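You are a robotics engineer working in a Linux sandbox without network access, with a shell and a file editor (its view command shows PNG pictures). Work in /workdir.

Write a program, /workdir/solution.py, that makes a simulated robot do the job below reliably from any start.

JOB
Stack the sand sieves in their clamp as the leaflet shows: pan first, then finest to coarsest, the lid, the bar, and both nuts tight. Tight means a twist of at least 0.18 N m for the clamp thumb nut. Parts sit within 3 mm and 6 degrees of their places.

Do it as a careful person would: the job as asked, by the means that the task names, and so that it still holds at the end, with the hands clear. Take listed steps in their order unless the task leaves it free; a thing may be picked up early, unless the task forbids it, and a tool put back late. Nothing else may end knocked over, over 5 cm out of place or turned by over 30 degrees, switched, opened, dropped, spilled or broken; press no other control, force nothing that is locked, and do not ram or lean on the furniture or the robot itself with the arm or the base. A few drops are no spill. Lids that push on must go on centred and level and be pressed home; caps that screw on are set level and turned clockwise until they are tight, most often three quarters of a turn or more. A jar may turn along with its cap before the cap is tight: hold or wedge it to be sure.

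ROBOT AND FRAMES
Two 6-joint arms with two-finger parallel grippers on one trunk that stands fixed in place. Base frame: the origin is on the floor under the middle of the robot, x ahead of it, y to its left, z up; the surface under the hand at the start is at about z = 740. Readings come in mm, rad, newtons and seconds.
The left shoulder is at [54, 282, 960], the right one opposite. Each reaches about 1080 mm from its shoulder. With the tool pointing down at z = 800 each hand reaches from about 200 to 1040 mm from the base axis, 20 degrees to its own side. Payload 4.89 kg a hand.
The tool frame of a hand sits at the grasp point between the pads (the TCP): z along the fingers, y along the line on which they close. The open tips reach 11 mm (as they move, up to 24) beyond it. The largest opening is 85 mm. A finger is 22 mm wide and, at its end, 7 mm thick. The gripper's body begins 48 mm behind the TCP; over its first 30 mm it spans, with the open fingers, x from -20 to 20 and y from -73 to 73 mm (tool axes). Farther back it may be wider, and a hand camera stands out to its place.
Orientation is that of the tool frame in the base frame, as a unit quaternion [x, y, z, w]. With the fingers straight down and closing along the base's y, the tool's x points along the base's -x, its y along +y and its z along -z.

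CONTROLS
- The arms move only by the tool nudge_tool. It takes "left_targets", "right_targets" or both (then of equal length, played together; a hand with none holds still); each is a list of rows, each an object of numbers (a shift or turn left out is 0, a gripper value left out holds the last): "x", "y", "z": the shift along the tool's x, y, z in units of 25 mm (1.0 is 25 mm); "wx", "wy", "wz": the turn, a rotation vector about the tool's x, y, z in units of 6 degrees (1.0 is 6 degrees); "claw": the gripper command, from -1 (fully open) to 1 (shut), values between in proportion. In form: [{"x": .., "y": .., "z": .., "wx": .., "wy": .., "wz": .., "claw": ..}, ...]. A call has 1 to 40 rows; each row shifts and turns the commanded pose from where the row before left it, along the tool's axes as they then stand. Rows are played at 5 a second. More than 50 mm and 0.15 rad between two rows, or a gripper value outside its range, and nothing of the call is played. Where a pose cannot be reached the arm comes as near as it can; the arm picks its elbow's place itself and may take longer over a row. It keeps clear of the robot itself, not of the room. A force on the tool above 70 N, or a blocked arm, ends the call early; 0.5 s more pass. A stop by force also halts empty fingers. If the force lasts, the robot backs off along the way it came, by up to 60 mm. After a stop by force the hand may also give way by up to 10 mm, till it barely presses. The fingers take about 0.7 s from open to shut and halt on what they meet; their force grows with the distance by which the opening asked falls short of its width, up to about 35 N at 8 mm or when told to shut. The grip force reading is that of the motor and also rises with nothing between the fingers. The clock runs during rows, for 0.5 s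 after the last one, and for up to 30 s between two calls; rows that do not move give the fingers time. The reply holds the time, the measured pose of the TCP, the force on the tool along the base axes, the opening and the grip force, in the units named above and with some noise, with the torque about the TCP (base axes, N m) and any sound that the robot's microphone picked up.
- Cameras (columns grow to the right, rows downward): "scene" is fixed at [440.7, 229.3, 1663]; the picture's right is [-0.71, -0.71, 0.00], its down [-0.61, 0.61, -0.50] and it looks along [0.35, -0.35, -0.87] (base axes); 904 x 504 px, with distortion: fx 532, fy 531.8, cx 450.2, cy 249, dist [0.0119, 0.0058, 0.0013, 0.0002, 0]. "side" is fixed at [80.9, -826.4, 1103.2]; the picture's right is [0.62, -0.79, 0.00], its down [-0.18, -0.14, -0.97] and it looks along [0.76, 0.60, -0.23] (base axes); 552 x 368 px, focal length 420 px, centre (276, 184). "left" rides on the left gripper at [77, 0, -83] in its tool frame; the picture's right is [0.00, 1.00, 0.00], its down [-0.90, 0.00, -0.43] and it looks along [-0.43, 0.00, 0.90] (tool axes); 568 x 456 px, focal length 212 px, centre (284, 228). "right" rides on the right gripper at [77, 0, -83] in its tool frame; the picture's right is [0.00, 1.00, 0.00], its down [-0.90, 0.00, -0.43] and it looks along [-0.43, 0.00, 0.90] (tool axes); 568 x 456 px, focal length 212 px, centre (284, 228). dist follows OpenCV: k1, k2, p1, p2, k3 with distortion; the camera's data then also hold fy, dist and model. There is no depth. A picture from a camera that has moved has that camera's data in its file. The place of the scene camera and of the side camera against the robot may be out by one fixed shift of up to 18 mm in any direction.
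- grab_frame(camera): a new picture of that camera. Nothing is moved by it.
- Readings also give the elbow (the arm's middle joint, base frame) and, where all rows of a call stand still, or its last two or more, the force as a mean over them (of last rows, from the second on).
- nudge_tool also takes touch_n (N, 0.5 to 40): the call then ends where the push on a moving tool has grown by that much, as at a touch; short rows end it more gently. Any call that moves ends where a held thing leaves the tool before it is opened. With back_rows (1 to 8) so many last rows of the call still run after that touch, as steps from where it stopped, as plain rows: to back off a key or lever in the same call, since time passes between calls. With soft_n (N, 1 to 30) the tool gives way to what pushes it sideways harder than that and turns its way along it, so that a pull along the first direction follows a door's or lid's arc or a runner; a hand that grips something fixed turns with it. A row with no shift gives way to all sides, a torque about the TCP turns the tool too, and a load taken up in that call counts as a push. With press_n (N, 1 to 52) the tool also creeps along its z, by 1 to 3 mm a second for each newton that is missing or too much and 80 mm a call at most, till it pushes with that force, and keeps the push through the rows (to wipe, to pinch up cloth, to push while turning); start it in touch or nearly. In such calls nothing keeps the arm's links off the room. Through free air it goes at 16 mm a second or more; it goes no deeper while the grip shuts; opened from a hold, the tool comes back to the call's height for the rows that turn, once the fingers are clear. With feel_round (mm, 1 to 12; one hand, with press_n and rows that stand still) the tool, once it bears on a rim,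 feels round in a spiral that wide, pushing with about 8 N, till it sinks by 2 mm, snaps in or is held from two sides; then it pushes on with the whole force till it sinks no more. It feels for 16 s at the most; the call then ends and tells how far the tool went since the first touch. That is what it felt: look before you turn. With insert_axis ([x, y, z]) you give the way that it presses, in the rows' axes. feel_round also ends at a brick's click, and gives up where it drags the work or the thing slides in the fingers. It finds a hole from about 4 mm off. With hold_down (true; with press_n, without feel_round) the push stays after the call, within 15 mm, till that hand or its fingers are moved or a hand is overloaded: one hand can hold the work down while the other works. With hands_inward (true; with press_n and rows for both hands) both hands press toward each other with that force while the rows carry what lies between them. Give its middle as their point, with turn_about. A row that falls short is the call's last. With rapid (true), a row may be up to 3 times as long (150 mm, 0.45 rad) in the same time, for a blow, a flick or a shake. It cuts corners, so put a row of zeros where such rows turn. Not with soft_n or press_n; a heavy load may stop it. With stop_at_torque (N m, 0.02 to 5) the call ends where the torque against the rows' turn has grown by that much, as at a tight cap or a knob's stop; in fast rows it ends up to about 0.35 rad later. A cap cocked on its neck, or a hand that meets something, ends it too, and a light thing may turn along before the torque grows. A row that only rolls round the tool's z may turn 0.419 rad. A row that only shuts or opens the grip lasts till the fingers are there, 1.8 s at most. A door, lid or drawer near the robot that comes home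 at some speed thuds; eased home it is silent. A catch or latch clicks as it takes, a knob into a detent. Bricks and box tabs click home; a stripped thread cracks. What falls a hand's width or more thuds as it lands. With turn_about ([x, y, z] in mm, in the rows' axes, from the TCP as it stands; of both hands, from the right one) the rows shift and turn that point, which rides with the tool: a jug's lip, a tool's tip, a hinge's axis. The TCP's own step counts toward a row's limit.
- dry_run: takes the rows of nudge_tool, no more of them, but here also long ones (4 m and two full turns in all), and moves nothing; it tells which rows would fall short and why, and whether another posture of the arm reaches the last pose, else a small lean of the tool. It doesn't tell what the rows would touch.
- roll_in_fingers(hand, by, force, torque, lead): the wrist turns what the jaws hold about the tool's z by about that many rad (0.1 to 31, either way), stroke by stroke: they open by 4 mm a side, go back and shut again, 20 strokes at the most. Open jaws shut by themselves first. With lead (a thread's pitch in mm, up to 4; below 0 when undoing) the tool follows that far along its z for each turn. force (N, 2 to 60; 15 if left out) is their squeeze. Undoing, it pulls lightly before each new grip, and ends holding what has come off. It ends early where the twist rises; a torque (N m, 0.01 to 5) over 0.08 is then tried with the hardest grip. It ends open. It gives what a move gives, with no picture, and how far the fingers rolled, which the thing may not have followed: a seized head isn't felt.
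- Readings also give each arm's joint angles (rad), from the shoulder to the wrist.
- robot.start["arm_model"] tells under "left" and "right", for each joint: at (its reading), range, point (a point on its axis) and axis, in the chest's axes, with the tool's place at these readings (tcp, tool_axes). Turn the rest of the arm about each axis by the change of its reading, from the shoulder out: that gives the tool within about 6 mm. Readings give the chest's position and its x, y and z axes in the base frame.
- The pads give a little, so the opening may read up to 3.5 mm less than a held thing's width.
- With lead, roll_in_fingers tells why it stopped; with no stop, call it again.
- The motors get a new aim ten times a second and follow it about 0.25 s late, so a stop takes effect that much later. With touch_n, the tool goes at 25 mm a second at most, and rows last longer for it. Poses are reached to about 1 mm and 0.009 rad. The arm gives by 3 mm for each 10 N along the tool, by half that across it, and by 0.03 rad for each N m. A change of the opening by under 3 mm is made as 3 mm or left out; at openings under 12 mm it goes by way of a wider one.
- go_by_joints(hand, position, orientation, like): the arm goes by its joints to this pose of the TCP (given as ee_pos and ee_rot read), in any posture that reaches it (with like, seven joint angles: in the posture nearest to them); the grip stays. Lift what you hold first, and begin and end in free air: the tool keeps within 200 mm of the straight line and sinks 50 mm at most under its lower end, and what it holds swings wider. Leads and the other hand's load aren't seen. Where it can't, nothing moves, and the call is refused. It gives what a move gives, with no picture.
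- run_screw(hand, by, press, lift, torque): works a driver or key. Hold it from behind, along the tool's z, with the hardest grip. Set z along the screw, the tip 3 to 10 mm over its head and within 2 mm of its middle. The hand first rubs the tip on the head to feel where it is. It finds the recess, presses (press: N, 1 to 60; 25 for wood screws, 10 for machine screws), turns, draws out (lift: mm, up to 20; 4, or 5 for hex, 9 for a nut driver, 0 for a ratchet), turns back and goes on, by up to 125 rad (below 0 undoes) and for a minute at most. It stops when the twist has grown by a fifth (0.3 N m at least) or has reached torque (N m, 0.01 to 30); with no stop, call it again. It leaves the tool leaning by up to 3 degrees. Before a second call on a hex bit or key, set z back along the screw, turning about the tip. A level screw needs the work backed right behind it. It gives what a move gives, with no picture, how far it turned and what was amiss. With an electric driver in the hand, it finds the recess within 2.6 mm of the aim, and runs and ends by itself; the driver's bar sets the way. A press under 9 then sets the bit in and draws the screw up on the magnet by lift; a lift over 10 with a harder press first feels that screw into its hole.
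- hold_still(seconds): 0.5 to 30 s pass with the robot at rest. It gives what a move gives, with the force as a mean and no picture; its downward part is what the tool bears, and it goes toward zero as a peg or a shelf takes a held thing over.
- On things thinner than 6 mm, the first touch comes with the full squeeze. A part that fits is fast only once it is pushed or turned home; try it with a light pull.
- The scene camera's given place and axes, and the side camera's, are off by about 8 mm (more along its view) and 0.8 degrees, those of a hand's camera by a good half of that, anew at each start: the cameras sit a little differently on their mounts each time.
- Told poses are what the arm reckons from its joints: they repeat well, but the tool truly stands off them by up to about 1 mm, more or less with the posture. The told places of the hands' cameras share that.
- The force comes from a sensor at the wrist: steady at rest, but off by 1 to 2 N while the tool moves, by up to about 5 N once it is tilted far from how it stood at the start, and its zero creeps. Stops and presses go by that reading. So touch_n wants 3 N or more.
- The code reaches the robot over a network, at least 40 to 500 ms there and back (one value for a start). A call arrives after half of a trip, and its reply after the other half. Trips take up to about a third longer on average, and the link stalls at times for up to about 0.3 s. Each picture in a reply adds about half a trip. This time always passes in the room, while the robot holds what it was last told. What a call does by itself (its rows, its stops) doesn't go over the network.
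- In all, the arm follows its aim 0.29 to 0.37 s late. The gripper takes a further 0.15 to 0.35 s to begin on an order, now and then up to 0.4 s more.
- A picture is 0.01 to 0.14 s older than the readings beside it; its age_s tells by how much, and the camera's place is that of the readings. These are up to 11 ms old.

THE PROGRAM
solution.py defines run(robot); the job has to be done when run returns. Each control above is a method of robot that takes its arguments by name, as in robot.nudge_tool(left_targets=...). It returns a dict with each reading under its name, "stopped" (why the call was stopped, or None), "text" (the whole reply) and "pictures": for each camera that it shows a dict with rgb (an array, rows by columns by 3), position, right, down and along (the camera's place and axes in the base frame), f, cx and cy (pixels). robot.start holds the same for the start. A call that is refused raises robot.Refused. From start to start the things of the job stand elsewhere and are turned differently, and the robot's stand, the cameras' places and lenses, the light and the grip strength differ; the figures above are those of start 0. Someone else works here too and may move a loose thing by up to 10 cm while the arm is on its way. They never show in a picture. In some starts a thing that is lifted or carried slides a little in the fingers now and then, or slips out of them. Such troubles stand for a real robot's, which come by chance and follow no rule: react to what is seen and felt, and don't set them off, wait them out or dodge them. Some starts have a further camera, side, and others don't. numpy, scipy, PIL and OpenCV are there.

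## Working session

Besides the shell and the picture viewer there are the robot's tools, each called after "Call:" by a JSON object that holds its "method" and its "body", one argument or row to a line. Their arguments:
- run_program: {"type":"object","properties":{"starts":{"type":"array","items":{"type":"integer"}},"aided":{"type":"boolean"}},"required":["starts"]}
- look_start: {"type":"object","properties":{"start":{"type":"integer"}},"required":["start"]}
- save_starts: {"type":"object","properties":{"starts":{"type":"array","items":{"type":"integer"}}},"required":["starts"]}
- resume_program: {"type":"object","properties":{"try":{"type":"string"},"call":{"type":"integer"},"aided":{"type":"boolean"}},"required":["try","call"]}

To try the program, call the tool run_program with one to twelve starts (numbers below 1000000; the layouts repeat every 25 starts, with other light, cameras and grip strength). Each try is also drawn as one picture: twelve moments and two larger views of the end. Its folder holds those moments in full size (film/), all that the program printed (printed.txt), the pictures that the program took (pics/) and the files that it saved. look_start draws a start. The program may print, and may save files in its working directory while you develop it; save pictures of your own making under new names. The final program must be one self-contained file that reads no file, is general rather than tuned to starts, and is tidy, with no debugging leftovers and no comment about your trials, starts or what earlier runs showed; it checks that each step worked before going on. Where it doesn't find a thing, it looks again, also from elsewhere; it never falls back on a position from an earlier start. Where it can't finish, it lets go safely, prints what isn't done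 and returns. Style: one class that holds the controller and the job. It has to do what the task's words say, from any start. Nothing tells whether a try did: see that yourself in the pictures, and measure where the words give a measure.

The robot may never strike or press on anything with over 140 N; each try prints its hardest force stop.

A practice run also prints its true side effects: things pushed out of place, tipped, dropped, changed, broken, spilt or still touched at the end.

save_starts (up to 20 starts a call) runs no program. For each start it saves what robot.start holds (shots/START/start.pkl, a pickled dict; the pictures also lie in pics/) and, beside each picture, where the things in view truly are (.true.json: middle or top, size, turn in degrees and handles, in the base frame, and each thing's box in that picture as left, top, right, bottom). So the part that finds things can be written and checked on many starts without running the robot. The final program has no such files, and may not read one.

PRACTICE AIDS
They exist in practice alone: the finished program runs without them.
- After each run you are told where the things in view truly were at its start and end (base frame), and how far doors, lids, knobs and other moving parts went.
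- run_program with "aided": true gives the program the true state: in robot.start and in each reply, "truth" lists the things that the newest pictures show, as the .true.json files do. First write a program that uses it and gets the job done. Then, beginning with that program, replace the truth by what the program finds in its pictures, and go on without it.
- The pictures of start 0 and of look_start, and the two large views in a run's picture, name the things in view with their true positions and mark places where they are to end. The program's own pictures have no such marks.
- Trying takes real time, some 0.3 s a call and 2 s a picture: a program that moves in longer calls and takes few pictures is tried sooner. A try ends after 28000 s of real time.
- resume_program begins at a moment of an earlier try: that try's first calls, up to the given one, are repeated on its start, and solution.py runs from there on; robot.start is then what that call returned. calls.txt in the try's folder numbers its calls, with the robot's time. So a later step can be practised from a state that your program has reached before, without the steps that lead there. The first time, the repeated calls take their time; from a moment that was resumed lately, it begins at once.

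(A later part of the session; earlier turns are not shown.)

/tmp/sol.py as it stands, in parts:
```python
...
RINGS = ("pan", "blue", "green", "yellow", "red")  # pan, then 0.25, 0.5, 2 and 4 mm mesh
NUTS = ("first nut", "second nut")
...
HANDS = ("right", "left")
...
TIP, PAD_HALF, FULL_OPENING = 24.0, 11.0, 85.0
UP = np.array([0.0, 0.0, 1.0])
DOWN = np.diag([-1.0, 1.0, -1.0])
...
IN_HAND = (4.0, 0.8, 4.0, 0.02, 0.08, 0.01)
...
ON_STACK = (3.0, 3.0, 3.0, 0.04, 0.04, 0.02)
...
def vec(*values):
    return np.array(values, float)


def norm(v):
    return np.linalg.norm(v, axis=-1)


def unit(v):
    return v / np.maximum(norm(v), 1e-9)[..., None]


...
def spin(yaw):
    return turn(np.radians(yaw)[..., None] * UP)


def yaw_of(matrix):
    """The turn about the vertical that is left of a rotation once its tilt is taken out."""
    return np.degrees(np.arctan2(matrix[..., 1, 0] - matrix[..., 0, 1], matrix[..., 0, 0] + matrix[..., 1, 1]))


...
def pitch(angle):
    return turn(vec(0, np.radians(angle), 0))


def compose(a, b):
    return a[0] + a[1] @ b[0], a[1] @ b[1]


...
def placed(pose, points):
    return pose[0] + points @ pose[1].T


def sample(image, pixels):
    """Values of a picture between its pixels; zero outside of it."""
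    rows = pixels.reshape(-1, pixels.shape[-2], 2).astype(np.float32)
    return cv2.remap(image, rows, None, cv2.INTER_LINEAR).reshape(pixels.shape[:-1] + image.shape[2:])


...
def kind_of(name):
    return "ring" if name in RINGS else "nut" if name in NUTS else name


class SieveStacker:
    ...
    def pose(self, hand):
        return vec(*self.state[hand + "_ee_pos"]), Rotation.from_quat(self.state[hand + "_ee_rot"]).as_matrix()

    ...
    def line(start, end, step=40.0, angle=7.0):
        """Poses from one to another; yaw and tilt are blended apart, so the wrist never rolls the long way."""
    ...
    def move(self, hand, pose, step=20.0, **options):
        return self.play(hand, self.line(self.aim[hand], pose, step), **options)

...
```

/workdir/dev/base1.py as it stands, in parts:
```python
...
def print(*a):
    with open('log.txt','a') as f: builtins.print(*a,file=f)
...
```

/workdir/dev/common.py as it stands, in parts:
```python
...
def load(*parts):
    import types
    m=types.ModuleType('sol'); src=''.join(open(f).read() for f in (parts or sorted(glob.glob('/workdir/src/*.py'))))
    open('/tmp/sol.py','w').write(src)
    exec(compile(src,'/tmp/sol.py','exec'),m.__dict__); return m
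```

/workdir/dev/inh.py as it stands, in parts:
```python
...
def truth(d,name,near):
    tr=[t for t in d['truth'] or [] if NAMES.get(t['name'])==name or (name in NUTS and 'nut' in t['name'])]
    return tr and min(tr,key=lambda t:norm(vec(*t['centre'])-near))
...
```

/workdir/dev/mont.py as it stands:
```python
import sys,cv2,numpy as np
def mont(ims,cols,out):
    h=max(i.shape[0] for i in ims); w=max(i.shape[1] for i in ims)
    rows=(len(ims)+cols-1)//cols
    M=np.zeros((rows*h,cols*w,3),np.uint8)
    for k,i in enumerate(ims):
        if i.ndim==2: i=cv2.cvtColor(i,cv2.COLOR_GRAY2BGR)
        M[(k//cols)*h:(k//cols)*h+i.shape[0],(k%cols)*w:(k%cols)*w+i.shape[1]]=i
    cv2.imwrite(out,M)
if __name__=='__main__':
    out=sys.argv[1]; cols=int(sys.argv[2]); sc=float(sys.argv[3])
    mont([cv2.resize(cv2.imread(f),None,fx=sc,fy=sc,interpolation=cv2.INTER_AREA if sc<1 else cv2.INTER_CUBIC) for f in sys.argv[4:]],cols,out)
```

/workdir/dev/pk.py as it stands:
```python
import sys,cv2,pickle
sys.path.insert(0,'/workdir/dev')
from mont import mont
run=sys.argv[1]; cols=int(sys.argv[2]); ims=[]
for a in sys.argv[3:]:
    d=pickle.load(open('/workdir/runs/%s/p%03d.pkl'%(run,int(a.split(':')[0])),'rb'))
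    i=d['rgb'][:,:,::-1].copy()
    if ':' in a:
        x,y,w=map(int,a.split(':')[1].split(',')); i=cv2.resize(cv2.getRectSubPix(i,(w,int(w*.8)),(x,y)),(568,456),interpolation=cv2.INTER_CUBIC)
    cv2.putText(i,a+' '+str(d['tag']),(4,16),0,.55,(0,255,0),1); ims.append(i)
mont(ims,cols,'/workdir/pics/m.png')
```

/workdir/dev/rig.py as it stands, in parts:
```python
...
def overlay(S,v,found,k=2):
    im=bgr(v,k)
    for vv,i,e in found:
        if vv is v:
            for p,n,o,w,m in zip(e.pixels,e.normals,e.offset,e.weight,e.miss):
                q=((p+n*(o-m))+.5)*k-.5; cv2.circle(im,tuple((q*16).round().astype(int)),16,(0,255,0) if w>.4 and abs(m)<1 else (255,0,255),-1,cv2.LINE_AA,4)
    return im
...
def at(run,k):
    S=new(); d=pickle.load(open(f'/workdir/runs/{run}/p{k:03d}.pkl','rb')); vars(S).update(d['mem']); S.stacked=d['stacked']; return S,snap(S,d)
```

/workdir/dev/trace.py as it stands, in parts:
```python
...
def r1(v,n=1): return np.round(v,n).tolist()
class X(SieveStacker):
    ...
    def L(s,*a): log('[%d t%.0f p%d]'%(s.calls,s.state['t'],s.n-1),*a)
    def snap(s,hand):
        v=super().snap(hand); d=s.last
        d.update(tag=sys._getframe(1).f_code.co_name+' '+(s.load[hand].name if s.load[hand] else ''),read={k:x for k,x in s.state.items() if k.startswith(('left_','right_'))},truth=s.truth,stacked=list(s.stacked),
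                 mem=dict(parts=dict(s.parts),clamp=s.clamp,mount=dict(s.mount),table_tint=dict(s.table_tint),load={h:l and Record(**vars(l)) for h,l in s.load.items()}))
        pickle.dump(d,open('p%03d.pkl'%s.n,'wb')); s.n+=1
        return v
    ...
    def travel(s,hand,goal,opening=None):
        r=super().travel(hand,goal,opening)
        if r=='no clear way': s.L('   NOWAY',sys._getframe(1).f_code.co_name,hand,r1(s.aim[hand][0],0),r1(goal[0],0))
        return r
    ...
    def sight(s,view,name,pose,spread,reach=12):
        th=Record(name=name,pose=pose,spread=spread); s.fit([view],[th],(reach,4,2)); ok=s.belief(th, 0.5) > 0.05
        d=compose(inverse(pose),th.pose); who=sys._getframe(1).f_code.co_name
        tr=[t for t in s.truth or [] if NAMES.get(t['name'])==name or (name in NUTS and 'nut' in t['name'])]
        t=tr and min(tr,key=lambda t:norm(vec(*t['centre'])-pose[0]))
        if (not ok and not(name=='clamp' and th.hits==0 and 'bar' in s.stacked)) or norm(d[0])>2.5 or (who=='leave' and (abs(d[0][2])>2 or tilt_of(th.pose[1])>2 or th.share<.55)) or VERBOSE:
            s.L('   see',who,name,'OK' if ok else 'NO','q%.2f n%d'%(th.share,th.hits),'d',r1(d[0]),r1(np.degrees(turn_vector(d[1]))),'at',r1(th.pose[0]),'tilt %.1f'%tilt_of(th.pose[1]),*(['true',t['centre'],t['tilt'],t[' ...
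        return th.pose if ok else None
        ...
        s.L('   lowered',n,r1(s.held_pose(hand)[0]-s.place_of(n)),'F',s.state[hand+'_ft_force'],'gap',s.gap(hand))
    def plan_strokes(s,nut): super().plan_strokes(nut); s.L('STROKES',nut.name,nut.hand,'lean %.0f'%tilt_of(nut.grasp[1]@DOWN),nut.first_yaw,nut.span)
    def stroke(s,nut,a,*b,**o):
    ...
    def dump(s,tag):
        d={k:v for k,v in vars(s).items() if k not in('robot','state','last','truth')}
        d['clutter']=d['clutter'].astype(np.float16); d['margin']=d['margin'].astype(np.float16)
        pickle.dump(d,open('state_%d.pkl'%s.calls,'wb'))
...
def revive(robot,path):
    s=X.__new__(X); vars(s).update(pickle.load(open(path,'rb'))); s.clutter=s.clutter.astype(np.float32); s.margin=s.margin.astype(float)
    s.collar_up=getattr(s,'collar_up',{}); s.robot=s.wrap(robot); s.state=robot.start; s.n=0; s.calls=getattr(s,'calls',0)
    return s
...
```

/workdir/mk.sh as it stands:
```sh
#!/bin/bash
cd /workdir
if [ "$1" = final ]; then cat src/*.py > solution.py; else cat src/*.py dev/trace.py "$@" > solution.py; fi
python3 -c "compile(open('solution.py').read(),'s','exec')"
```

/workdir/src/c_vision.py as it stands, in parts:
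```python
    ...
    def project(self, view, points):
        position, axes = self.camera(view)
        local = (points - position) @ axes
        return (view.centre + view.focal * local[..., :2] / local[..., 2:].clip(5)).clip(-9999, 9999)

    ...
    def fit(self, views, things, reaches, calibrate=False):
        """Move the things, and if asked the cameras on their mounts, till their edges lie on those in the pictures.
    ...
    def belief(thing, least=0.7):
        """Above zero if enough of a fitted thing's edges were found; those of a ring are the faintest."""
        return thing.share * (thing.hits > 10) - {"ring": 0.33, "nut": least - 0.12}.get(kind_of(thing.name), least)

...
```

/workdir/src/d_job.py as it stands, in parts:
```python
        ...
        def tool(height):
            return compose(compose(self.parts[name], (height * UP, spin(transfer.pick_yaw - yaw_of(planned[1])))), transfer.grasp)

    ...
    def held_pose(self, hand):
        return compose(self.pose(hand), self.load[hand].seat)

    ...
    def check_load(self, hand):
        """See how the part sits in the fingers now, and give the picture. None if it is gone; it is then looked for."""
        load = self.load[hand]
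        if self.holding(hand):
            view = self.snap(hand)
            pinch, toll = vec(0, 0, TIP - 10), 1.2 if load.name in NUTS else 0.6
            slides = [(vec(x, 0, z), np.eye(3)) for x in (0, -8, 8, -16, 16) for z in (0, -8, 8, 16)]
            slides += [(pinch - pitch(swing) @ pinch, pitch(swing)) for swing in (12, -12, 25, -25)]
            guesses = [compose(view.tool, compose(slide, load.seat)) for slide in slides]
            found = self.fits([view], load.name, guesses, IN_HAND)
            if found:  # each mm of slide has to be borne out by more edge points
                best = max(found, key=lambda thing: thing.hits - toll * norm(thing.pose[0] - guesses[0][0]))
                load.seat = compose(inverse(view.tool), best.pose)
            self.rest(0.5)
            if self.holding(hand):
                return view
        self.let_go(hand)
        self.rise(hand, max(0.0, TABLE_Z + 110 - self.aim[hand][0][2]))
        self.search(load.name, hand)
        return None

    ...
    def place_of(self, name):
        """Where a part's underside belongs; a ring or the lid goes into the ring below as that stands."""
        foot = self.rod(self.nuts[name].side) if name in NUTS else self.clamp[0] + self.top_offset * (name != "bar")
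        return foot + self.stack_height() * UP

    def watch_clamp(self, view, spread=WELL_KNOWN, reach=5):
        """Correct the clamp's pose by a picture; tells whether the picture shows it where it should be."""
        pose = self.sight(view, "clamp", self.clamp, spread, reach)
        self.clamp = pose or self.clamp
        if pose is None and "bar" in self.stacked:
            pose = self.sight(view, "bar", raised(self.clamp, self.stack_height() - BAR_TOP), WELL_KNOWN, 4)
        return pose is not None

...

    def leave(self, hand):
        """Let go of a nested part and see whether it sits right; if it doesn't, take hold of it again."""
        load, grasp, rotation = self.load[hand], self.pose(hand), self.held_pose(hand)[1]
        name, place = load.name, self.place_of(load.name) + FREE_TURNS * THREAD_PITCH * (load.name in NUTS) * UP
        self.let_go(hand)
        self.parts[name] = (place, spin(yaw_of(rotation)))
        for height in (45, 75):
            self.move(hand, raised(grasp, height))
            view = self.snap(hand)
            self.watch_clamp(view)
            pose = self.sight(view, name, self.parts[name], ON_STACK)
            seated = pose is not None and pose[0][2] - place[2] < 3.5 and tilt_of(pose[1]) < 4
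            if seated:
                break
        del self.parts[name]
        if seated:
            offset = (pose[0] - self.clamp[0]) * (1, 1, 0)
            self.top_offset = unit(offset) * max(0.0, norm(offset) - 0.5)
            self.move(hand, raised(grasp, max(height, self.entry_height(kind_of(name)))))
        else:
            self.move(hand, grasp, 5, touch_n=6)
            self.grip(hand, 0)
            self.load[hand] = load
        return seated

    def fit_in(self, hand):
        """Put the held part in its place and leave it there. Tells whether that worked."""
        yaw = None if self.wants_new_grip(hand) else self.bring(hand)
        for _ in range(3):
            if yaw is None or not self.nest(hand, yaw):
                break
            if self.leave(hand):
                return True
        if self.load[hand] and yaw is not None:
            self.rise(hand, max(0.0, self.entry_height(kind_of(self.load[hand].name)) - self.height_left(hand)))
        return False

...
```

```bash
cd /workdir/dev && cat common.py | head -20; cat > offs2.py <<'E'
from inh import *
def one(run):
    out=[]; prev=None
    for f in sorted(glob.glob(f'../runs/{run}/p[0-9]*.pkl')):
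        k=int(f[-7:-4]); d=pickle.load(open(f,'rb'))
        if d['tag'].startswith('leave') and prev[1]['tag'].startswith('check_load'):
            name=prev[1]['tag'].split(' ',1)[1]
            if name in (*RINGS,'lid'):
                S,v=at(run,prev[0]); load=S.load[v.hand]; hp=S.sight(v,name,compose(v.tool,load.seat),IN_HAND); c0=S.clamp[0].copy()
                t0=truth(v.d,name,c0); tc=truth(v.d,'clamp',c0)
                S,v=at(run,k); S.watch_clamp(v); p=S.sight(v,name,S.parts[name],ON_STACK); t1=truth(v.d,name,c0)
                q=S.sight(v,name,S.parts[name],(3,3,.5,1e-6,1e-6,1e-6))
                if p and hp and t0 and t1 and tc and q:
                    tc=vec(*tc['centre'][:2])
                    out.append((run,name,v.hand,v.tool[1],(hp[0]-c0)[:2],vec(*t0['centre'][:2])-tc,(p[0]-S.clamp[0])[:2],(q[0]-S.clamp[0])[:2],vec(*t1['centre'][:2])-tc,c0[:2]-tc,S.clamp[0][:2]-tc))
        prev=(k,d)
    return out
if __name__=='__main__':
    runs=[r for r in sorted(os.listdir('../runs')) if r[:3] in sys.argv[1:]]
    R=sum(Pool(4).map(one,runs),[]); pickle.dump(R,open('/tmp/offs.pkl','wb'))
    for kind in ('ring','lid'):
      rs=[r for r in R if kind_of(r[1])==kind]
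      for lab,f in (('held',lambda r:r[4]-r[5]),('left',lambda r:r[6]-r[8]),('left-level',lambda r:r[7]-r[8]),('release',lambda r:r[8]-r[5]),('clamp0',lambda r:r[9]),('clamp1',lambda r:r[10])):
        e=np.array([f(r) for r in rs]); et=np.array([vec(*f(r),0)@spin(yaw_of(r[3]@DOWN)) for r in rs])[:,:2]
        print(kind,lab,len(e),'base',e.mean(0),e.std(0),'tool',et.mean(0),et.std(0),'max %.1f'%norm(e).max())
    for r in R:
        if r[0][-3:] in('206','211','203'): print(r[0][-3:],r[1],r[2][0],'%.0f'%yaw_of(r[3]@DOWN),*r[4:])
E
python3 offs2.py 025 026 028 034
```

```text
import pickle,json,glob,sys,time
import numpy as np
NAMES={'catch pan':'pan','blue sieve':'blue','green sieve':'green','yellow sieve':'yellow','red sieve':'red','sieve lid':'lid','clamp bar':'bar','sieve clamp':'clamp'}
def truth_of(s):
    T={}
    for f in glob.glob(f'/workdir/shots/{s}/pics/*.true.json'):
        for t in json.load(open(f))['things']: T[(t['name'],tuple(t['centre']))]=t
    return list(T.values())
def load(*parts):
    import types
    m=types.ModuleType('sol'); src=''.join(open(f).read() for f in (parts or sorted(glob.glob('/workdir/src/*.py'))))
    open('/tmp/sol.py','w').write(src)
    exec(compile(src,'/tmp/sol.py','exec'),m.__dict__); return mmultiprocessing.pool.RemoteTraceback: 
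"""
Traceback (most recent call last):
  File "/workdir/dev/offs2.py", line 11, in one
    S,v=at(run,k); S.watch_clamp(v); p=S.sight(v,name,S.parts[name],ON_STACK); t1=truth(v.d,name,c0)
                                                      ~~~~~~~^^^^^^
KeyError: 'pan'
"""

The above exception was the direct cause of the following exception:

Traceback (most recent call last):
  File "/workdir/dev/offs2.py", line 20, in <module>
    R=sum(Pool(4).map(one,runs),[]); pickle.dump(R,open('/tmp/offs.pkl','wb'))
          ~~~~~~~~~~~^^^^^^^^^^
KeyError: 'pan'
```

```bash
cd /workdir/dev && sed -i 's/S,v=at(run,k); S.watch_clamp(v);/S,v=at(run,k); S.parts.setdefault(name,(S.place_of(name),np.eye(3))); S.watch_clamp(v);/' offs2.py && python3 offs2.py 025 026 028 034
```

```text
ring held 174 base [0.16 0.17] [0.62 0.62] tool [ 0.27 -0.  ] [0.64 0.58] max 2.6
ring left 174 base [0.29 0.13] [0.61 0.61] tool [ 0.35 -0.09] [0.58 0.61] max 2.3
ring left-level 174 base [0.2  0.15] [0.52 0.54] tool [0.3  0.04] [0.53 0.5 ] max 1.9
ring release 174 base [-0.01  0.02] [0.27 0.3 ] tool [0.03 0.02] [0.29 0.28] max 1.4
ring clamp0 174 base [-0.02  0.2 ] [0.86 0.61] tool [0.2  0.46] [0.73 0.6 ] max 4.5
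ring clamp1 174 base [-0.01  0.18] [0.8 0.6] tool [0.16 0.4 ] [0.7  0.58] max 3.8
lid held 33 base [0.61 0.41] [0.55 0.79] tool [0.84 0.35] [0.58 0.55] max 2.1
lid left 33 base [0.74 0.36] [0.55 0.61] tool [0.9  0.27] [0.53 0.43] max 2.1
lid left-level 33 base [0.58 0.34] [0.6  0.62] tool [0.73 0.26] [0.62 0.47] max 2.0
lid release 33 base [ 0.   -0.03] [0.35 0.3 ] tool [-0.01 -0.06] [0.22 0.4 ] max 1.4
lid clamp0 33 base [0.07 0.22] [0.68 0.7 ] tool [0.14 0.25] [0.76 0.58] max 2.7
lid clamp1 33 base [0.06 0.22] [0.7  0.71] tool [0.15 0.25] [0.78 0.6 ] max 2.7
203 pan r 80 [0.5  0.01] [0. 0.] [-0.19  0.1 ] [0.4  0.21] [0. 0.] [-1.8  -0.17] [-1.05 -0.08]
203 blue r 80 [-0.62 -0.1 ] [-1.  0.] [-0.23  0.43] [-0.18  0.18] [-1.  0.] [-1.54 -0.09] [-1.54 -0.26]
203 green r 80 [1.01 0.19] [1. 0.] [1.44 1.02] [0.49 0.35] [0. 0.] [-1.25 -0.26] [-1.38 -0.05]
203 yellow r 80 [0.93 1.72] [2. 1.] [0.84 2.06] [0.98 1.18] [2. 1.] [-0.83 -0.36] [-0.83 -0.3 ]
206 pan r -50 [ 0.63 -0.34] [1. 0.] [ 1.15 -0.66] [ 1.03 -0.77] [1. 0.] [ 0.42 -0.29] [0.19 0.08]
206 blue r -20 [ 0.94 -0.02] [1. 0.] [ 0.67 -0.35] [ 0.56 -0.54] [1. 0.] [ 0.05 -0.07] [0.03 0.18]
206 green r -50 [ 1.59 -0.79] [ 1. -1.] [ 1.36 -0.88] [ 1.37 -1.01] [ 1. -1.] [ 0.3  -0.36] [ 0.11 -0.15]
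206 yellow r -50 [ 0.99 -1.15] [ 1. -1.] [ 0.64 -1.45] [ 0.75 -1.61] [ 1. -2.] [ 0.11 -0.44] [ 0.12 -0.44]
206 red r -20 [ 0.58 -1.42] [ 1. -2.] [ 0.55 -1.85] [ 0.49 -1.95] [ 0. -2.] [ 0.2  -0.36] [-0.31 -0.05]
206 lid l -30 [ 0.8  -1.52] [ 1. -3.] [ 1.06 -1.92] [ 0.57 -1.57] [ 1. -3.] [ 1.31 -2.42] [ 1.37 -2.36]
211 pan r 90 [0.06 0.49] [1. 0.] [-0.49  0.29] [0.02 0.68] [1. 0.] [0.13 0.52] [0.08 0.32]
211 blue r 90 [0.13 0.5 ] [ 0. -1.] [-0.12  0.35] [-0.14  0.36] [ 0. -1.] [0.11 0.46] [0.16 0.19]
211 green r 90 [0.47 0.48] [1. 0.] [-0.18  0.59] [0.08 0.59] [1. 0.] [0.15 0.39] [0.27 0.34]
211 yellow r 39 [0.23 0.58] [1. 0.] [0.15 0.93] [0.12 0.88] [1. 0.] [1.09 0.19] [ 0.71 -0.  ]
211 red r 50 [ 0.36 -0.11] [-1. -1.] [-0.91 -0.2 ] [-1.19  0.13] [-1. -1.] [0.43 0.03] [0.54 0.19]
211 lid r 40 [-0.25 -0.59] [ 0. -2.] [ 1.24 -1.5 ] [ 0.95 -1.51] [ 1. -3.] [0.79 0.06] [0.89 0.09]
```

```bash
cd /workdir && python3 - <<'E'
s=open('src/d_job.py').read()
s=s.replace('''    def leave(self, hand):
''','''    def centre(self, hand):
        """Slide a nested ring or lid to the clamp's axis, so that the play between them doesn't add up."""
        shift = (self.clamp[0] - self.held_pose(hand)[0]) * (1, 1, 0)
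        if self.load[hand].name in (*RINGS, "lid") and norm(shift) > 0.4:
            self.move(hand, (self.aim[hand][0] + shift, self.aim[hand][1]), 0.5, touch_n=4, free=False)

    def leave(self, hand):
''')
s=s.replace('''            offset = (pose[0] - self.clamp[0]) * (1, 1, 0)
            self.top_offset = unit(offset) * max(0.0, norm(offset) - 0.5)
''','''            self.top_offset = (pose[0] - self.clamp[0]) * (0.5, 0.5, 0)
''')
s=s.replace('''                break
            if self.leave(hand):''','''                break
            self.centre(hand)
            if self.leave(hand):''')
s=s.replace('"""Where a part\'s underside belongs; a ring or the lid goes into the ring below as that stands."""','"""Where a part\'s underside belongs; a ring or the lid is aimed between the axis and the ring below."""')
open('src/d_job.py','w').write(s)
s=open('dev/trace.py').read()
s=s.replace("    def plan_strokes(s,nut)","""    def centre(s,hand):
        a=(s.held_pose(hand)[0]-s.clamp[0])[:2]; super().centre(hand); n=s.load[hand].name
        if n in (*RINGS,'lid'): s.L('   lowered-centre',n,r1(a),r1((s.held_pose(hand)[0]-s.clamp[0])[:2]),'F',s.state[hand+'_ft_force'])
    def plan_strokes(s,nut)""")
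open('dev/trace.py','w').write(s)
E
cd dev; cat > t1.py <<'E'
from inh import *
ims=[]
for run,k in (('034_start205',64),('034_start205',65),('034_start211',71),('034_start211',72)):
    S,v=at(run,k); load=S.load[v.hand]; t=truth(v.d,load.name,compose(v.tool,load.seat)[0]); res=[]
    for x,z in [(x,z) for x in (0,-8,8) for z in (0,-8,8)]:
        th=Record(name=load.name,pose=compose(v.tool,compose((vec(x,0,z),np.eye(3)),load.seat)),spread=IN_HAND); f=S.fit([v],[th],(12,4,2))
        res.append((th.hits,x,z,placed(th.pose,vec(0,0,7))-t['centre'],f,len(f[0][2].model) if f else 0))
    b=max(res,key=lambda r:r[0])
    for r in (res[0],b):
        print(run,k,'%.1f'%r[0],r[1:4],r[5]); im=overlay(S,v,r[4],4); c=S.project(v,compose(v.tool,load.seat)[0][None]+10*UP)[0]*4
        ims.append(cv2.getRectSubPix(im,(400,340),tuple(c)))
mont(ims,4,'/workdir/pics/m.png')
E
python3 t1.py
```

```text
034_start205 64 19.8 (0, 0, array([ 0.05, -0.19, -0.14])) 23
034_start205 64 23.3 (-8, 8, array([ 6.12,  1.96, -5.34])) 26
034_start205 65 17.7 (0, 0, array([-0.11, -1.22, -0.7 ])) 23
034_start205 65 23.9 (-8, 8, array([ 5.71,  1.06, -5.5 ])) 26
034_start211 71 16.1 (0, 0, array([ 1.25,  0.59, -0.25])) 23
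034_start211 71 18.5 (0, 8, array([ 4.3 , -0.32, -4.16])) 25
034_start211 72 16.6 (0, 0, array([0.7 , 1.06, 0.88])) 23
034_start211 72 22.7 (-8, 8, array([ 7.24,  0.99, -6.99])) 25
```

View /workdir/pics/m.png

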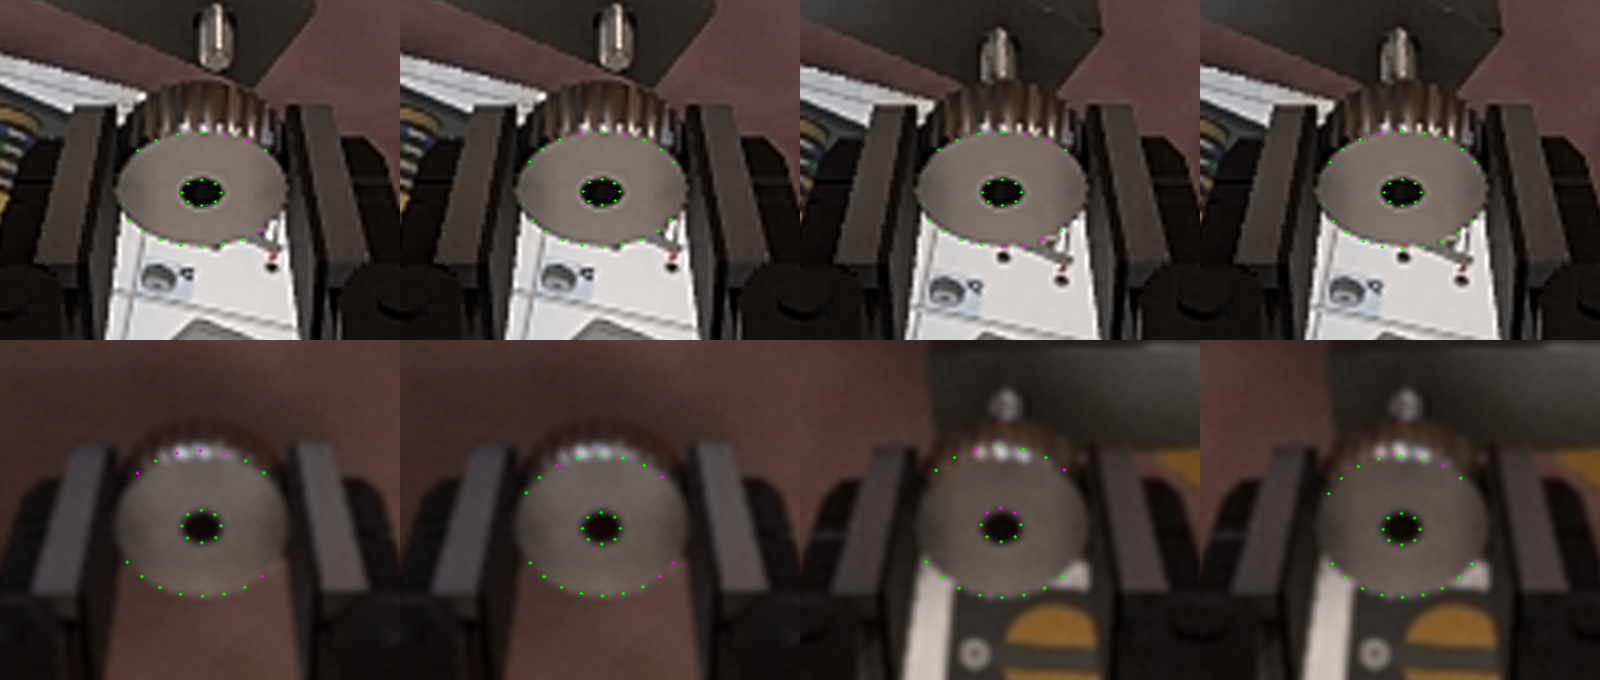

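```bash
cd /workdir/dev && cat > inh2.py <<'E'
from inh import *
def one(run):
    out=[]
    for f in sorted(glob.glob(f'../runs/{run}/p[0-9]*.pkl')):
        k=int(f[-7:-4])
        if not pickle.load(open(f,'rb'))['tag'].startswith('check_load'): continue
        S,v=at(run,k); load=S.load[v.hand]; p0=compose(v.tool,load.seat); t=truth(v.d,load.name,p0[0])
        if not t or t['tilt']>60: continue
        pinch=vec(0,0,TIP-10); res=[]; rad=None
        for x,z,sw in [(x,z,0) for x in (0,-8,8,-16,16) for z in (0,-8,8,16)]+[(0,0,s) for s in (12,-12,25,-25)]:
            R=pitch(sw); th=Record(name=load.name,pose=compose(v.tool,compose((pinch-R@pinch+(x,0,z),R),load.seat)),spread=IN_HAND)
            S.fit([v],[th],(12,4,2)); e=norm(placed(th.pose,vec(0,0,t['size'][2]/2))-t['centre'])
            res.append((S.belief(th,.5)>.05,th.hits,e,norm(th.pose[0]-p0[0]),th.share))
        e0=norm(placed(p0,vec(0,0,t['size'][2]/2))-t['centre'])
        if load.name in NUTS and e0<1.5:
            th=Record(name=load.name,pose=p0,spread=(2,2,1e-6,1e-6,1e-6,1e-6)); f=S.fit([v],[th],(4,2,2))
            if f:
                e=f[0][2]; c=S.project(v,placed(th.pose,vec(0,0,14))[None])[0]; o=e.miss*np.sign(((e.pixels-c)*e.normals).sum(1)); r=norm(e.model[:,:2]); sc=norm(e.pixels-c)/r
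                rad=[np.median((o/sc)[r>8]),np.median((o/sc)[r<8])]
        out.append((run,k,load.name,np.array(res),e0,rad))
    return out
if __name__=='__main__':
    runs=[r for r in sorted(os.listdir('../runs')) if r[:3] in sys.argv[1:]]
    R=sum(Pool(4).map(one,runs),[]); pickle.dump(R,open('/tmp/inh2.pkl','wb'))
    print(np.nanpercentile([r[5] for r in R if r[5]],[10,50,90],axis=0))
E
time python3 inh2.py 025 026 028 034; cat > inh3.py <<'E'
from inh import *
R=pickle.load(open('/tmp/inh2.pkl','rb'))
rules={'now':lambda a,n:a[:,1]-(1.2 if n in NUTS else .6)*a[:,3],
 'share.02':lambda a,n:a[:,4]-.02*a[:,3],'share.01':lambda a,n:a[:,4]-.01*a[:,3],'share.03':lambda a,n:a[:,4]-.03*a[:,3],'share.04':lambda a,n:a[:,4]-.04*a[:,3],'share.06':lambda a,n:a[:,4]-.06*a[:,3]}
for kind in ('ring','lid','bar','nut'):
    rs=[r for r in R if kind_of(r[2])==kind]
    for l,f in rules.items():
        e=np.array([r[3][np.argmax(f(r[3],r[2])+1000*r[3][:,0]),2] for r in rs]); e0=np.array([r[4] for r in rs])
        print(kind,l,np.percentile(e[e0<2.5],[50,90,99,100]),(e0>=2.5).sum(),np.sort(e[e0>=2.5])[-8:])
E
python3 inh3.py
```

```text
[[-0.21 -0.04]
 [-0.05  0.13]
 [ 0.08  0.26]]
ring now [1.14 1.85 2.45 3.19] 65 [2.78 2.91 2.91 2.93 2.98 2.99 3.01 3.24]
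ring share.02 [1.12 1.86 2.45 3.19] 65 [2.89 2.91 2.91 2.93 2.98 2.99 3.01 3.24]
ring share.01 [1.14 1.87 2.48 3.38] 65 [2.89 2.91 2.91 2.93 2.98 2.99 3.01 3.41]
ring share.03 [1.12 1.85 2.45 3.19] 65 [2.89 2.91 2.91 2.93 2.98 2.99 3.01 3.24]
ring share.04 [1.12 1.84 2.45 3.19] 65 [2.78 2.91 2.91 2.93 2.98 2.99 3.01 3.24]
ring share.06 [1.12 1.84 2.39 3.19] 65 [2.91 2.91 2.93 2.98 2.99 3.02 3.24 8.76]
lid now [1.5  2.3  2.6  2.71] 6 [1.42 1.47 1.53 1.6  1.7  2.1 ]
lid share.02 [1.52 2.33 2.66 9.77] 6 [1.42 1.47 1.53 1.6  1.73 2.1 ]
lid share.01 [1.53 2.33 7.71 9.77] 6 [1.42 1.47 1.53 1.6  1.7  2.1 ]
lid share.03 [1.5  2.3  2.6  2.68] 6 [1.42 1.47 1.53 1.6  1.73 2.1 ]
lid share.04 [1.5  2.28 2.6  2.68] 6 [1.42 1.47 1.53 1.6  1.73 2.1 ]
lid share.06 [1.49 2.23 2.6  2.68] 6 [1.42 1.47 1.53 1.6  1.73 2.1 ]
bar now [1.19 2.03 2.64 3.32] 24 [1.44 1.67 1.69 1.93 2.11 2.45 2.61 2.98]
bar share.02 [1.16 1.9  2.3  2.37] 24 [ 2.11  2.45  2.61  2.98  3.56  6.48 12.86 14.89]
bar share.01 [1.18 1.9  2.36 3.32] 24 [1.67 1.69 1.83 1.85 2.11 2.45 2.61 2.98]
bar share.03 [1.16 1.83 2.29 2.37] 24 [ 3.56  4.33 10.99 12.65 12.75 12.86 14.89 19.7 ]
bar share.04 [1.14 1.83 2.29 2.37] 24 [ 8.3  10.99 11.2  12.65 12.75 12.86 14.89 19.7 ]
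bar share.06 [1.14 1.87 2.32 2.37] 24 [ 8.3  11.2  12.65 12.75 12.86 14.89 16.42 19.7 ]
nut now [1.28 2.27 2.91 6.51] 29 [3.97 3.98 4.17 4.43 4.8  6.53 6.6  6.77]
nut share.02 [1.33 3.21 5.97 6.51] 29 [3.98 4.17 4.43 4.8  5.35 6.08 6.53 6.77]
nut share.01 [1.6  4.66 6.37 6.51] 29 [4.17 4.43 4.8  5.05 5.35 6.08 6.53 6.77]
nut share.03 [1.3  2.37 5.64 6.51] 29 [3.97 3.98 4.17 4.43 4.8  5.35 6.08 6.77]
nut share.04 [1.29 2.27 2.91 3.95] 29 [3.7  3.97 3.98 4.17 4.43 4.8  6.6  6.77]
nut share.06 [1.29 2.27 2.91 3.95] 29 [3.7  3.97 3.98 4.17 4.43 4.8  6.6  6.77]
real	1m13.532s
user	2m20.785s
sys	0m1.368s
```

```bash
cd /workdir/dev && cat > inh3.py <<'E'
from inh import *
R=pickle.load(open('/tmp/inh2.pkl','rb'))
rs=[r for r in R if r[2] in NUTS]
for r in rs:
    a=r[3]; es=[a[np.argmax(a[:,1]-t*a[:,3]+1000*a[:,0]),2] for t in (1.2,1.6,2,3)]
    if max(es)>3.3 or r[4]>4: print(r[0],r[1],'e0 %.1f'%r[4],np.array(es),a[0])
E
python3 inh3.py
```

```text
026_start113 73 e0 2.4 [3.95 3.95 2.59 2.59] [ 1.   17.19  2.59  3.84  0.75]
026_start113 80 e0 2.9 [3.43 3.43 3.43 3.43] [ 1.   19.72  3.43  0.57  0.86]
026_start116 67 e0 3.5 [3.7 3.7 3.7 3.7] [ 1.   20.23  3.7   0.17  0.84]
026_start116 68 e0 3.5 [3.51 3.51 3.51 3.51] [ 1.   18.59  3.51  0.48  0.77]
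026_start116 69 e0 4.4 [4.43 4.43 4.43 4.43] [ 1.   19.02  4.43  0.33  0.79]
026_start116 70 e0 3.3 [4.17 4.17 4.17 4.17] [ 1.   21.32  4.17  0.96  0.89]
034_start205 66 e0 3.8 [3.98 3.98 3.98 3.98] [ 1.   21.29  3.98  0.16  0.85]
034_start208 63 e0 3.5 [6.53 2.9  2.9  2.9 ] [ 1.   17.9   2.9   0.97  0.78]
034_start208 64 e0 4.0 [3.46 3.46 3.46 3.46] [ 1.   18.58  3.46  1.35  0.81]
034_start208 65 e0 4.4 [3.58 3.58 3.58 3.58] [ 1.   16.76  3.58  1.49  0.73]
034_start208 66 e0 3.6 [3.57 3.57 3.57 3.57] [ 1.   17.38  3.57  1.06  0.72]
034_start208 71 e0 4.2 [3.51 3.51 3.51 3.51] [ 1.   16.83  3.51  1.12  0.7 ]
034_start208 72 e0 4.6 [3.97 3.97 3.97 3.97] [ 1.   18.84  3.97  1.35  0.78]
034_start208 73 e0 4.7 [3.25 3.25 3.25 3.25] [ 1.   19.37  3.25  1.85  0.81]
034_start208 74 e0 4.4 [3.55 3.55 3.55 3.55] [ 1.   17.03  3.55  1.27  0.71]
034_start211 72 e0 1.7 [6.51 1.54 1.54 1.54] [ 1.   16.64  1.54  0.99  0.69]
034_start211 73 e0 6.2 [6.6 6.6 6.6 6.6] [ 1.   15.55  6.6   0.36  0.6 ]
034_start211 74 e0 7.1 [6.77 6.77 6.77 6.77] [ 1.   20.88  6.77  0.4   0.84]
034_start211 75 e0 5.9 [4.8 4.8 4.8 4.8] [ 1.   18.82  4.8   1.13  0.72]
```

```bash
cd /workdir && sed -i 's/1.2 if load.name in NUTS else 0.6/2.0 if load.name in NUTS else 0.6/' src/d_job.py && sed -n 195,216p runs/034_start204/calls.txt | cut -c1-150; ls runs/034_start204/state*; cat dev/x7.py | head -40; cat > dev/x8.py <<'E'

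def run(robot):
    s=revive(robot,'/workdir/runs/034_start204/state_196.pkl'); s.aim={k:s.pose(k) for k in HANDS}
    s.parts.pop('bar')
    c=vec(688,-311,740)
    for yaw,lean,h,dx in ((48,0,60,0),(48,30,50,33),(-42,0,60,0),(-132,0,60,0),(-132,20,50,33)):
        R=spin(yaw)@pitch(-lean)@DOWN
        print(s.travel('right',(c+spin(-42.)[:,0]*dx+(h+24)*UP,R),85)); s.snap('right')
E
./mk.sh dev/x8.py
```

```text
195 312.2 s grab_frame
196 313.5 s nudge_tool
197 316.7 s nudge_tool
198 316.8 s grab_frame
199 319.4 s nudge_tool
200 319.4 s grab_frame
201 321.6 s nudge_tool
202 323.6 s nudge_tool
203 325.1 s nudge_tool
204 325.2 s grab_frame
205 326.4 s hold_still
206 327.9 s nudge_tool
207 329.9 s nudge_tool
208 330.8 s nudge_tool
209 336.2 s nudge_tool
210 336.3 s grab_frame
211 339.1 s nudge_tool
212 339.1 s grab_frame
213 341.9 s nudge_tool
214 342.0 s grab_frame
215 356.4 s nudge_tool
runs/034_start204/state_108.pkl
runs/034_start204/state_136.pkl
runs/034_start204/state_167.pkl
runs/034_start204/state_196.pkl
runs/034_start204/state_26.pkl
runs/034_start204/state_52.pkl
runs/034_start204/state_80.pkl

_sp=X.sight_part; _to=X.turn_over
def sp(s,view,name):
    r=_sp(s,view,name)
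    if name in NUTS and name not in getattr(s,'flipped',[]): s.collar_up[name]=True
    return r
def to(s,hand):
    n=s.load[hand].name; _to(s,hand); s.flipped=getattr(s,'flipped',[])+[n]
X.sight_part=sp; X.turn_over=to
X.run_down=lambda s,n:None
X.tighten=lambda s:None
```

Call:
{"method": "resume_program", "body": {
  "try": "034_start204",
  "call": 208,
  "aided": true
}}

```text
start 204: the program ran to its end; ended at 348 s after 10 calls; force stops 0; side effects: none; picture: runs/035_start204/film.png
truly, at the start (base frame, mm): sieve clamp middle [884.0, -267.0, 841.0], turned 102.0 degrees; catch pan middle [692.0, -505.0, 757.0], turned 91.0 degrees; blue sieve middle [819.0, -14.0, 757.0], turned -165.0 degrees; green sieve middle [743.0, -680.0, 757.0], turned -92.0 degrees; yellow sieve middle [731.0, 192.0, 757.0], turned -36.0 degrees; red sieve middle [901.0, -465.0, 757.0], turned 118.0 degrees; sieve lid middle [663.0, -85.0, 753.0], turned 160.0 degrees; clamp bar middle [693.0, -284.0, 757.0], turned -70.0 degrees; clamp thumb nut middle [885.0, 110.0, 747.0], turned -129.0 degrees; clamp thumb nut middle [963.0, -585.0, 747.0], turned 157.0 degrees
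truly, at the end (base frame, mm): sieve clamp middle [884.0, -267.0, 841.0], turned 102.0 degrees; catch pan middle [884.0, -267.0, 769.0], turned -155.0 degrees; blue sieve middle [883.0, -267.0, 796.0], turned -77.0 degrees; green sieve middle [883.0, -267.0, 823.0], turned 38.0 degrees; yellow sieve middle [883.0, -267.0, 850.0], turned -107.0 degrees; red sieve middle [883.0, -267.0, 877.0], turned 102.0 degrees; sieve lid middle [882.0, -266.0, 900.0], turned 125.0 degrees; clamp bar middle [688.0, -311.0, 752.0], turned -42.0 degrees; clamp thumb nut middle [885.0, 110.0, 747.0], turned -129.0 degrees; clamp thumb nut middle [963.0, -585.0, 747.0], turned 157.0 degrees; sieve leaflet middle [1144.0, -189.0, 873.0], turned -95.0 degrees
None
None
None
None
None
```

```bash
cd /workdir/dev && python3 pk.py 035_start204 3 0 1 2 3 4; python3 -c "
import pickle
print([t for t in pickle.load(open('/workdir/runs/035_start204/p000.pkl','rb'))['truth'] if 'bar' in t['name']])"; grep -h "lowered bar\|STOP.*bar" ../runs/02*/log.txt | head -3; python3 - <<'E'
import pickle
for k in (55,56): print(pickle.load(open('/workdir/runs/034_start204/p%03d.pkl'%k,'rb'))['read']['right_ft_force'])
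E
```

```text
[{'name': 'clamp bar', 'centre': [688.0, -311.0, 752.0], 'size': [180.0, 24.0, 34.0], 'yaw': -42.0, 'tilt': 90, 'foot_top_z': [740.0, 764.0]}]
[226 t374 p57]    lowered bar [-65.0, 199.6, -156.5] F [0.5, -0.9, 1.0] gap 26.4
[0.1, 0.1, 0.1]
[-0.1, 0.1, -2.1]
```

View /workdir/pics/m.png

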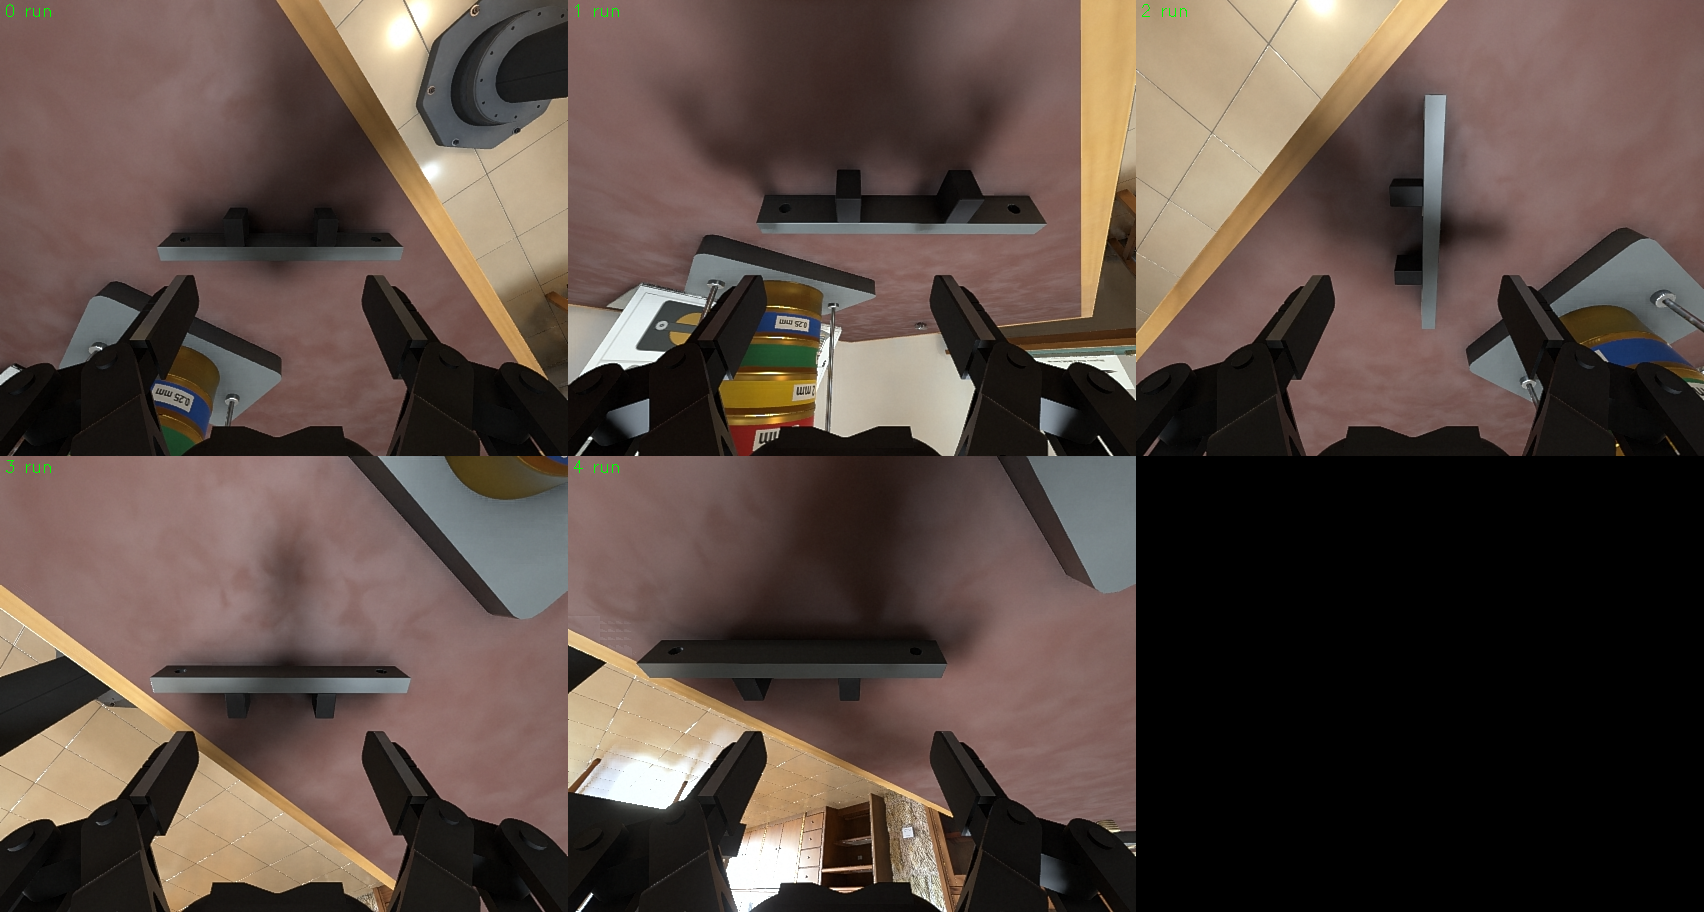

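```bash
cd /workdir/dev && cat > t2.py <<'E'
from inh import *
ims=[]
for k in (0,1,2,3):
    S,v=at('035_start204',k); pose=(vec(688,-311,740),spin(-42.))
    xs,ys=np.meshgrid(np.arange(-100,100,.125),np.arange(-25,25,.125))
    P=placed(pose,np.stack([xs,ys,xs*0+24],-1)); im=(sample(v.d['rgb'].astype(np.float32),S.project(v,P))[:,:,::-1]/255)**.5*255
    im=np.ascontiguousarray(im.astype(np.uint8))
    for x in range(-90,100,10): cv2.line(im,((x+100)*8,0),((x+100)*8,400),(0,255,0),1); cv2.putText(im,str(x),((x+100)*8,14),0,.5,(0,255,255),1)
    ims.append(im[30:370])
cv2.imwrite('/workdir/pics/m.png',np.vstack(ims[:3]))
E
python3 t2.py
```

```text
(no output)
```

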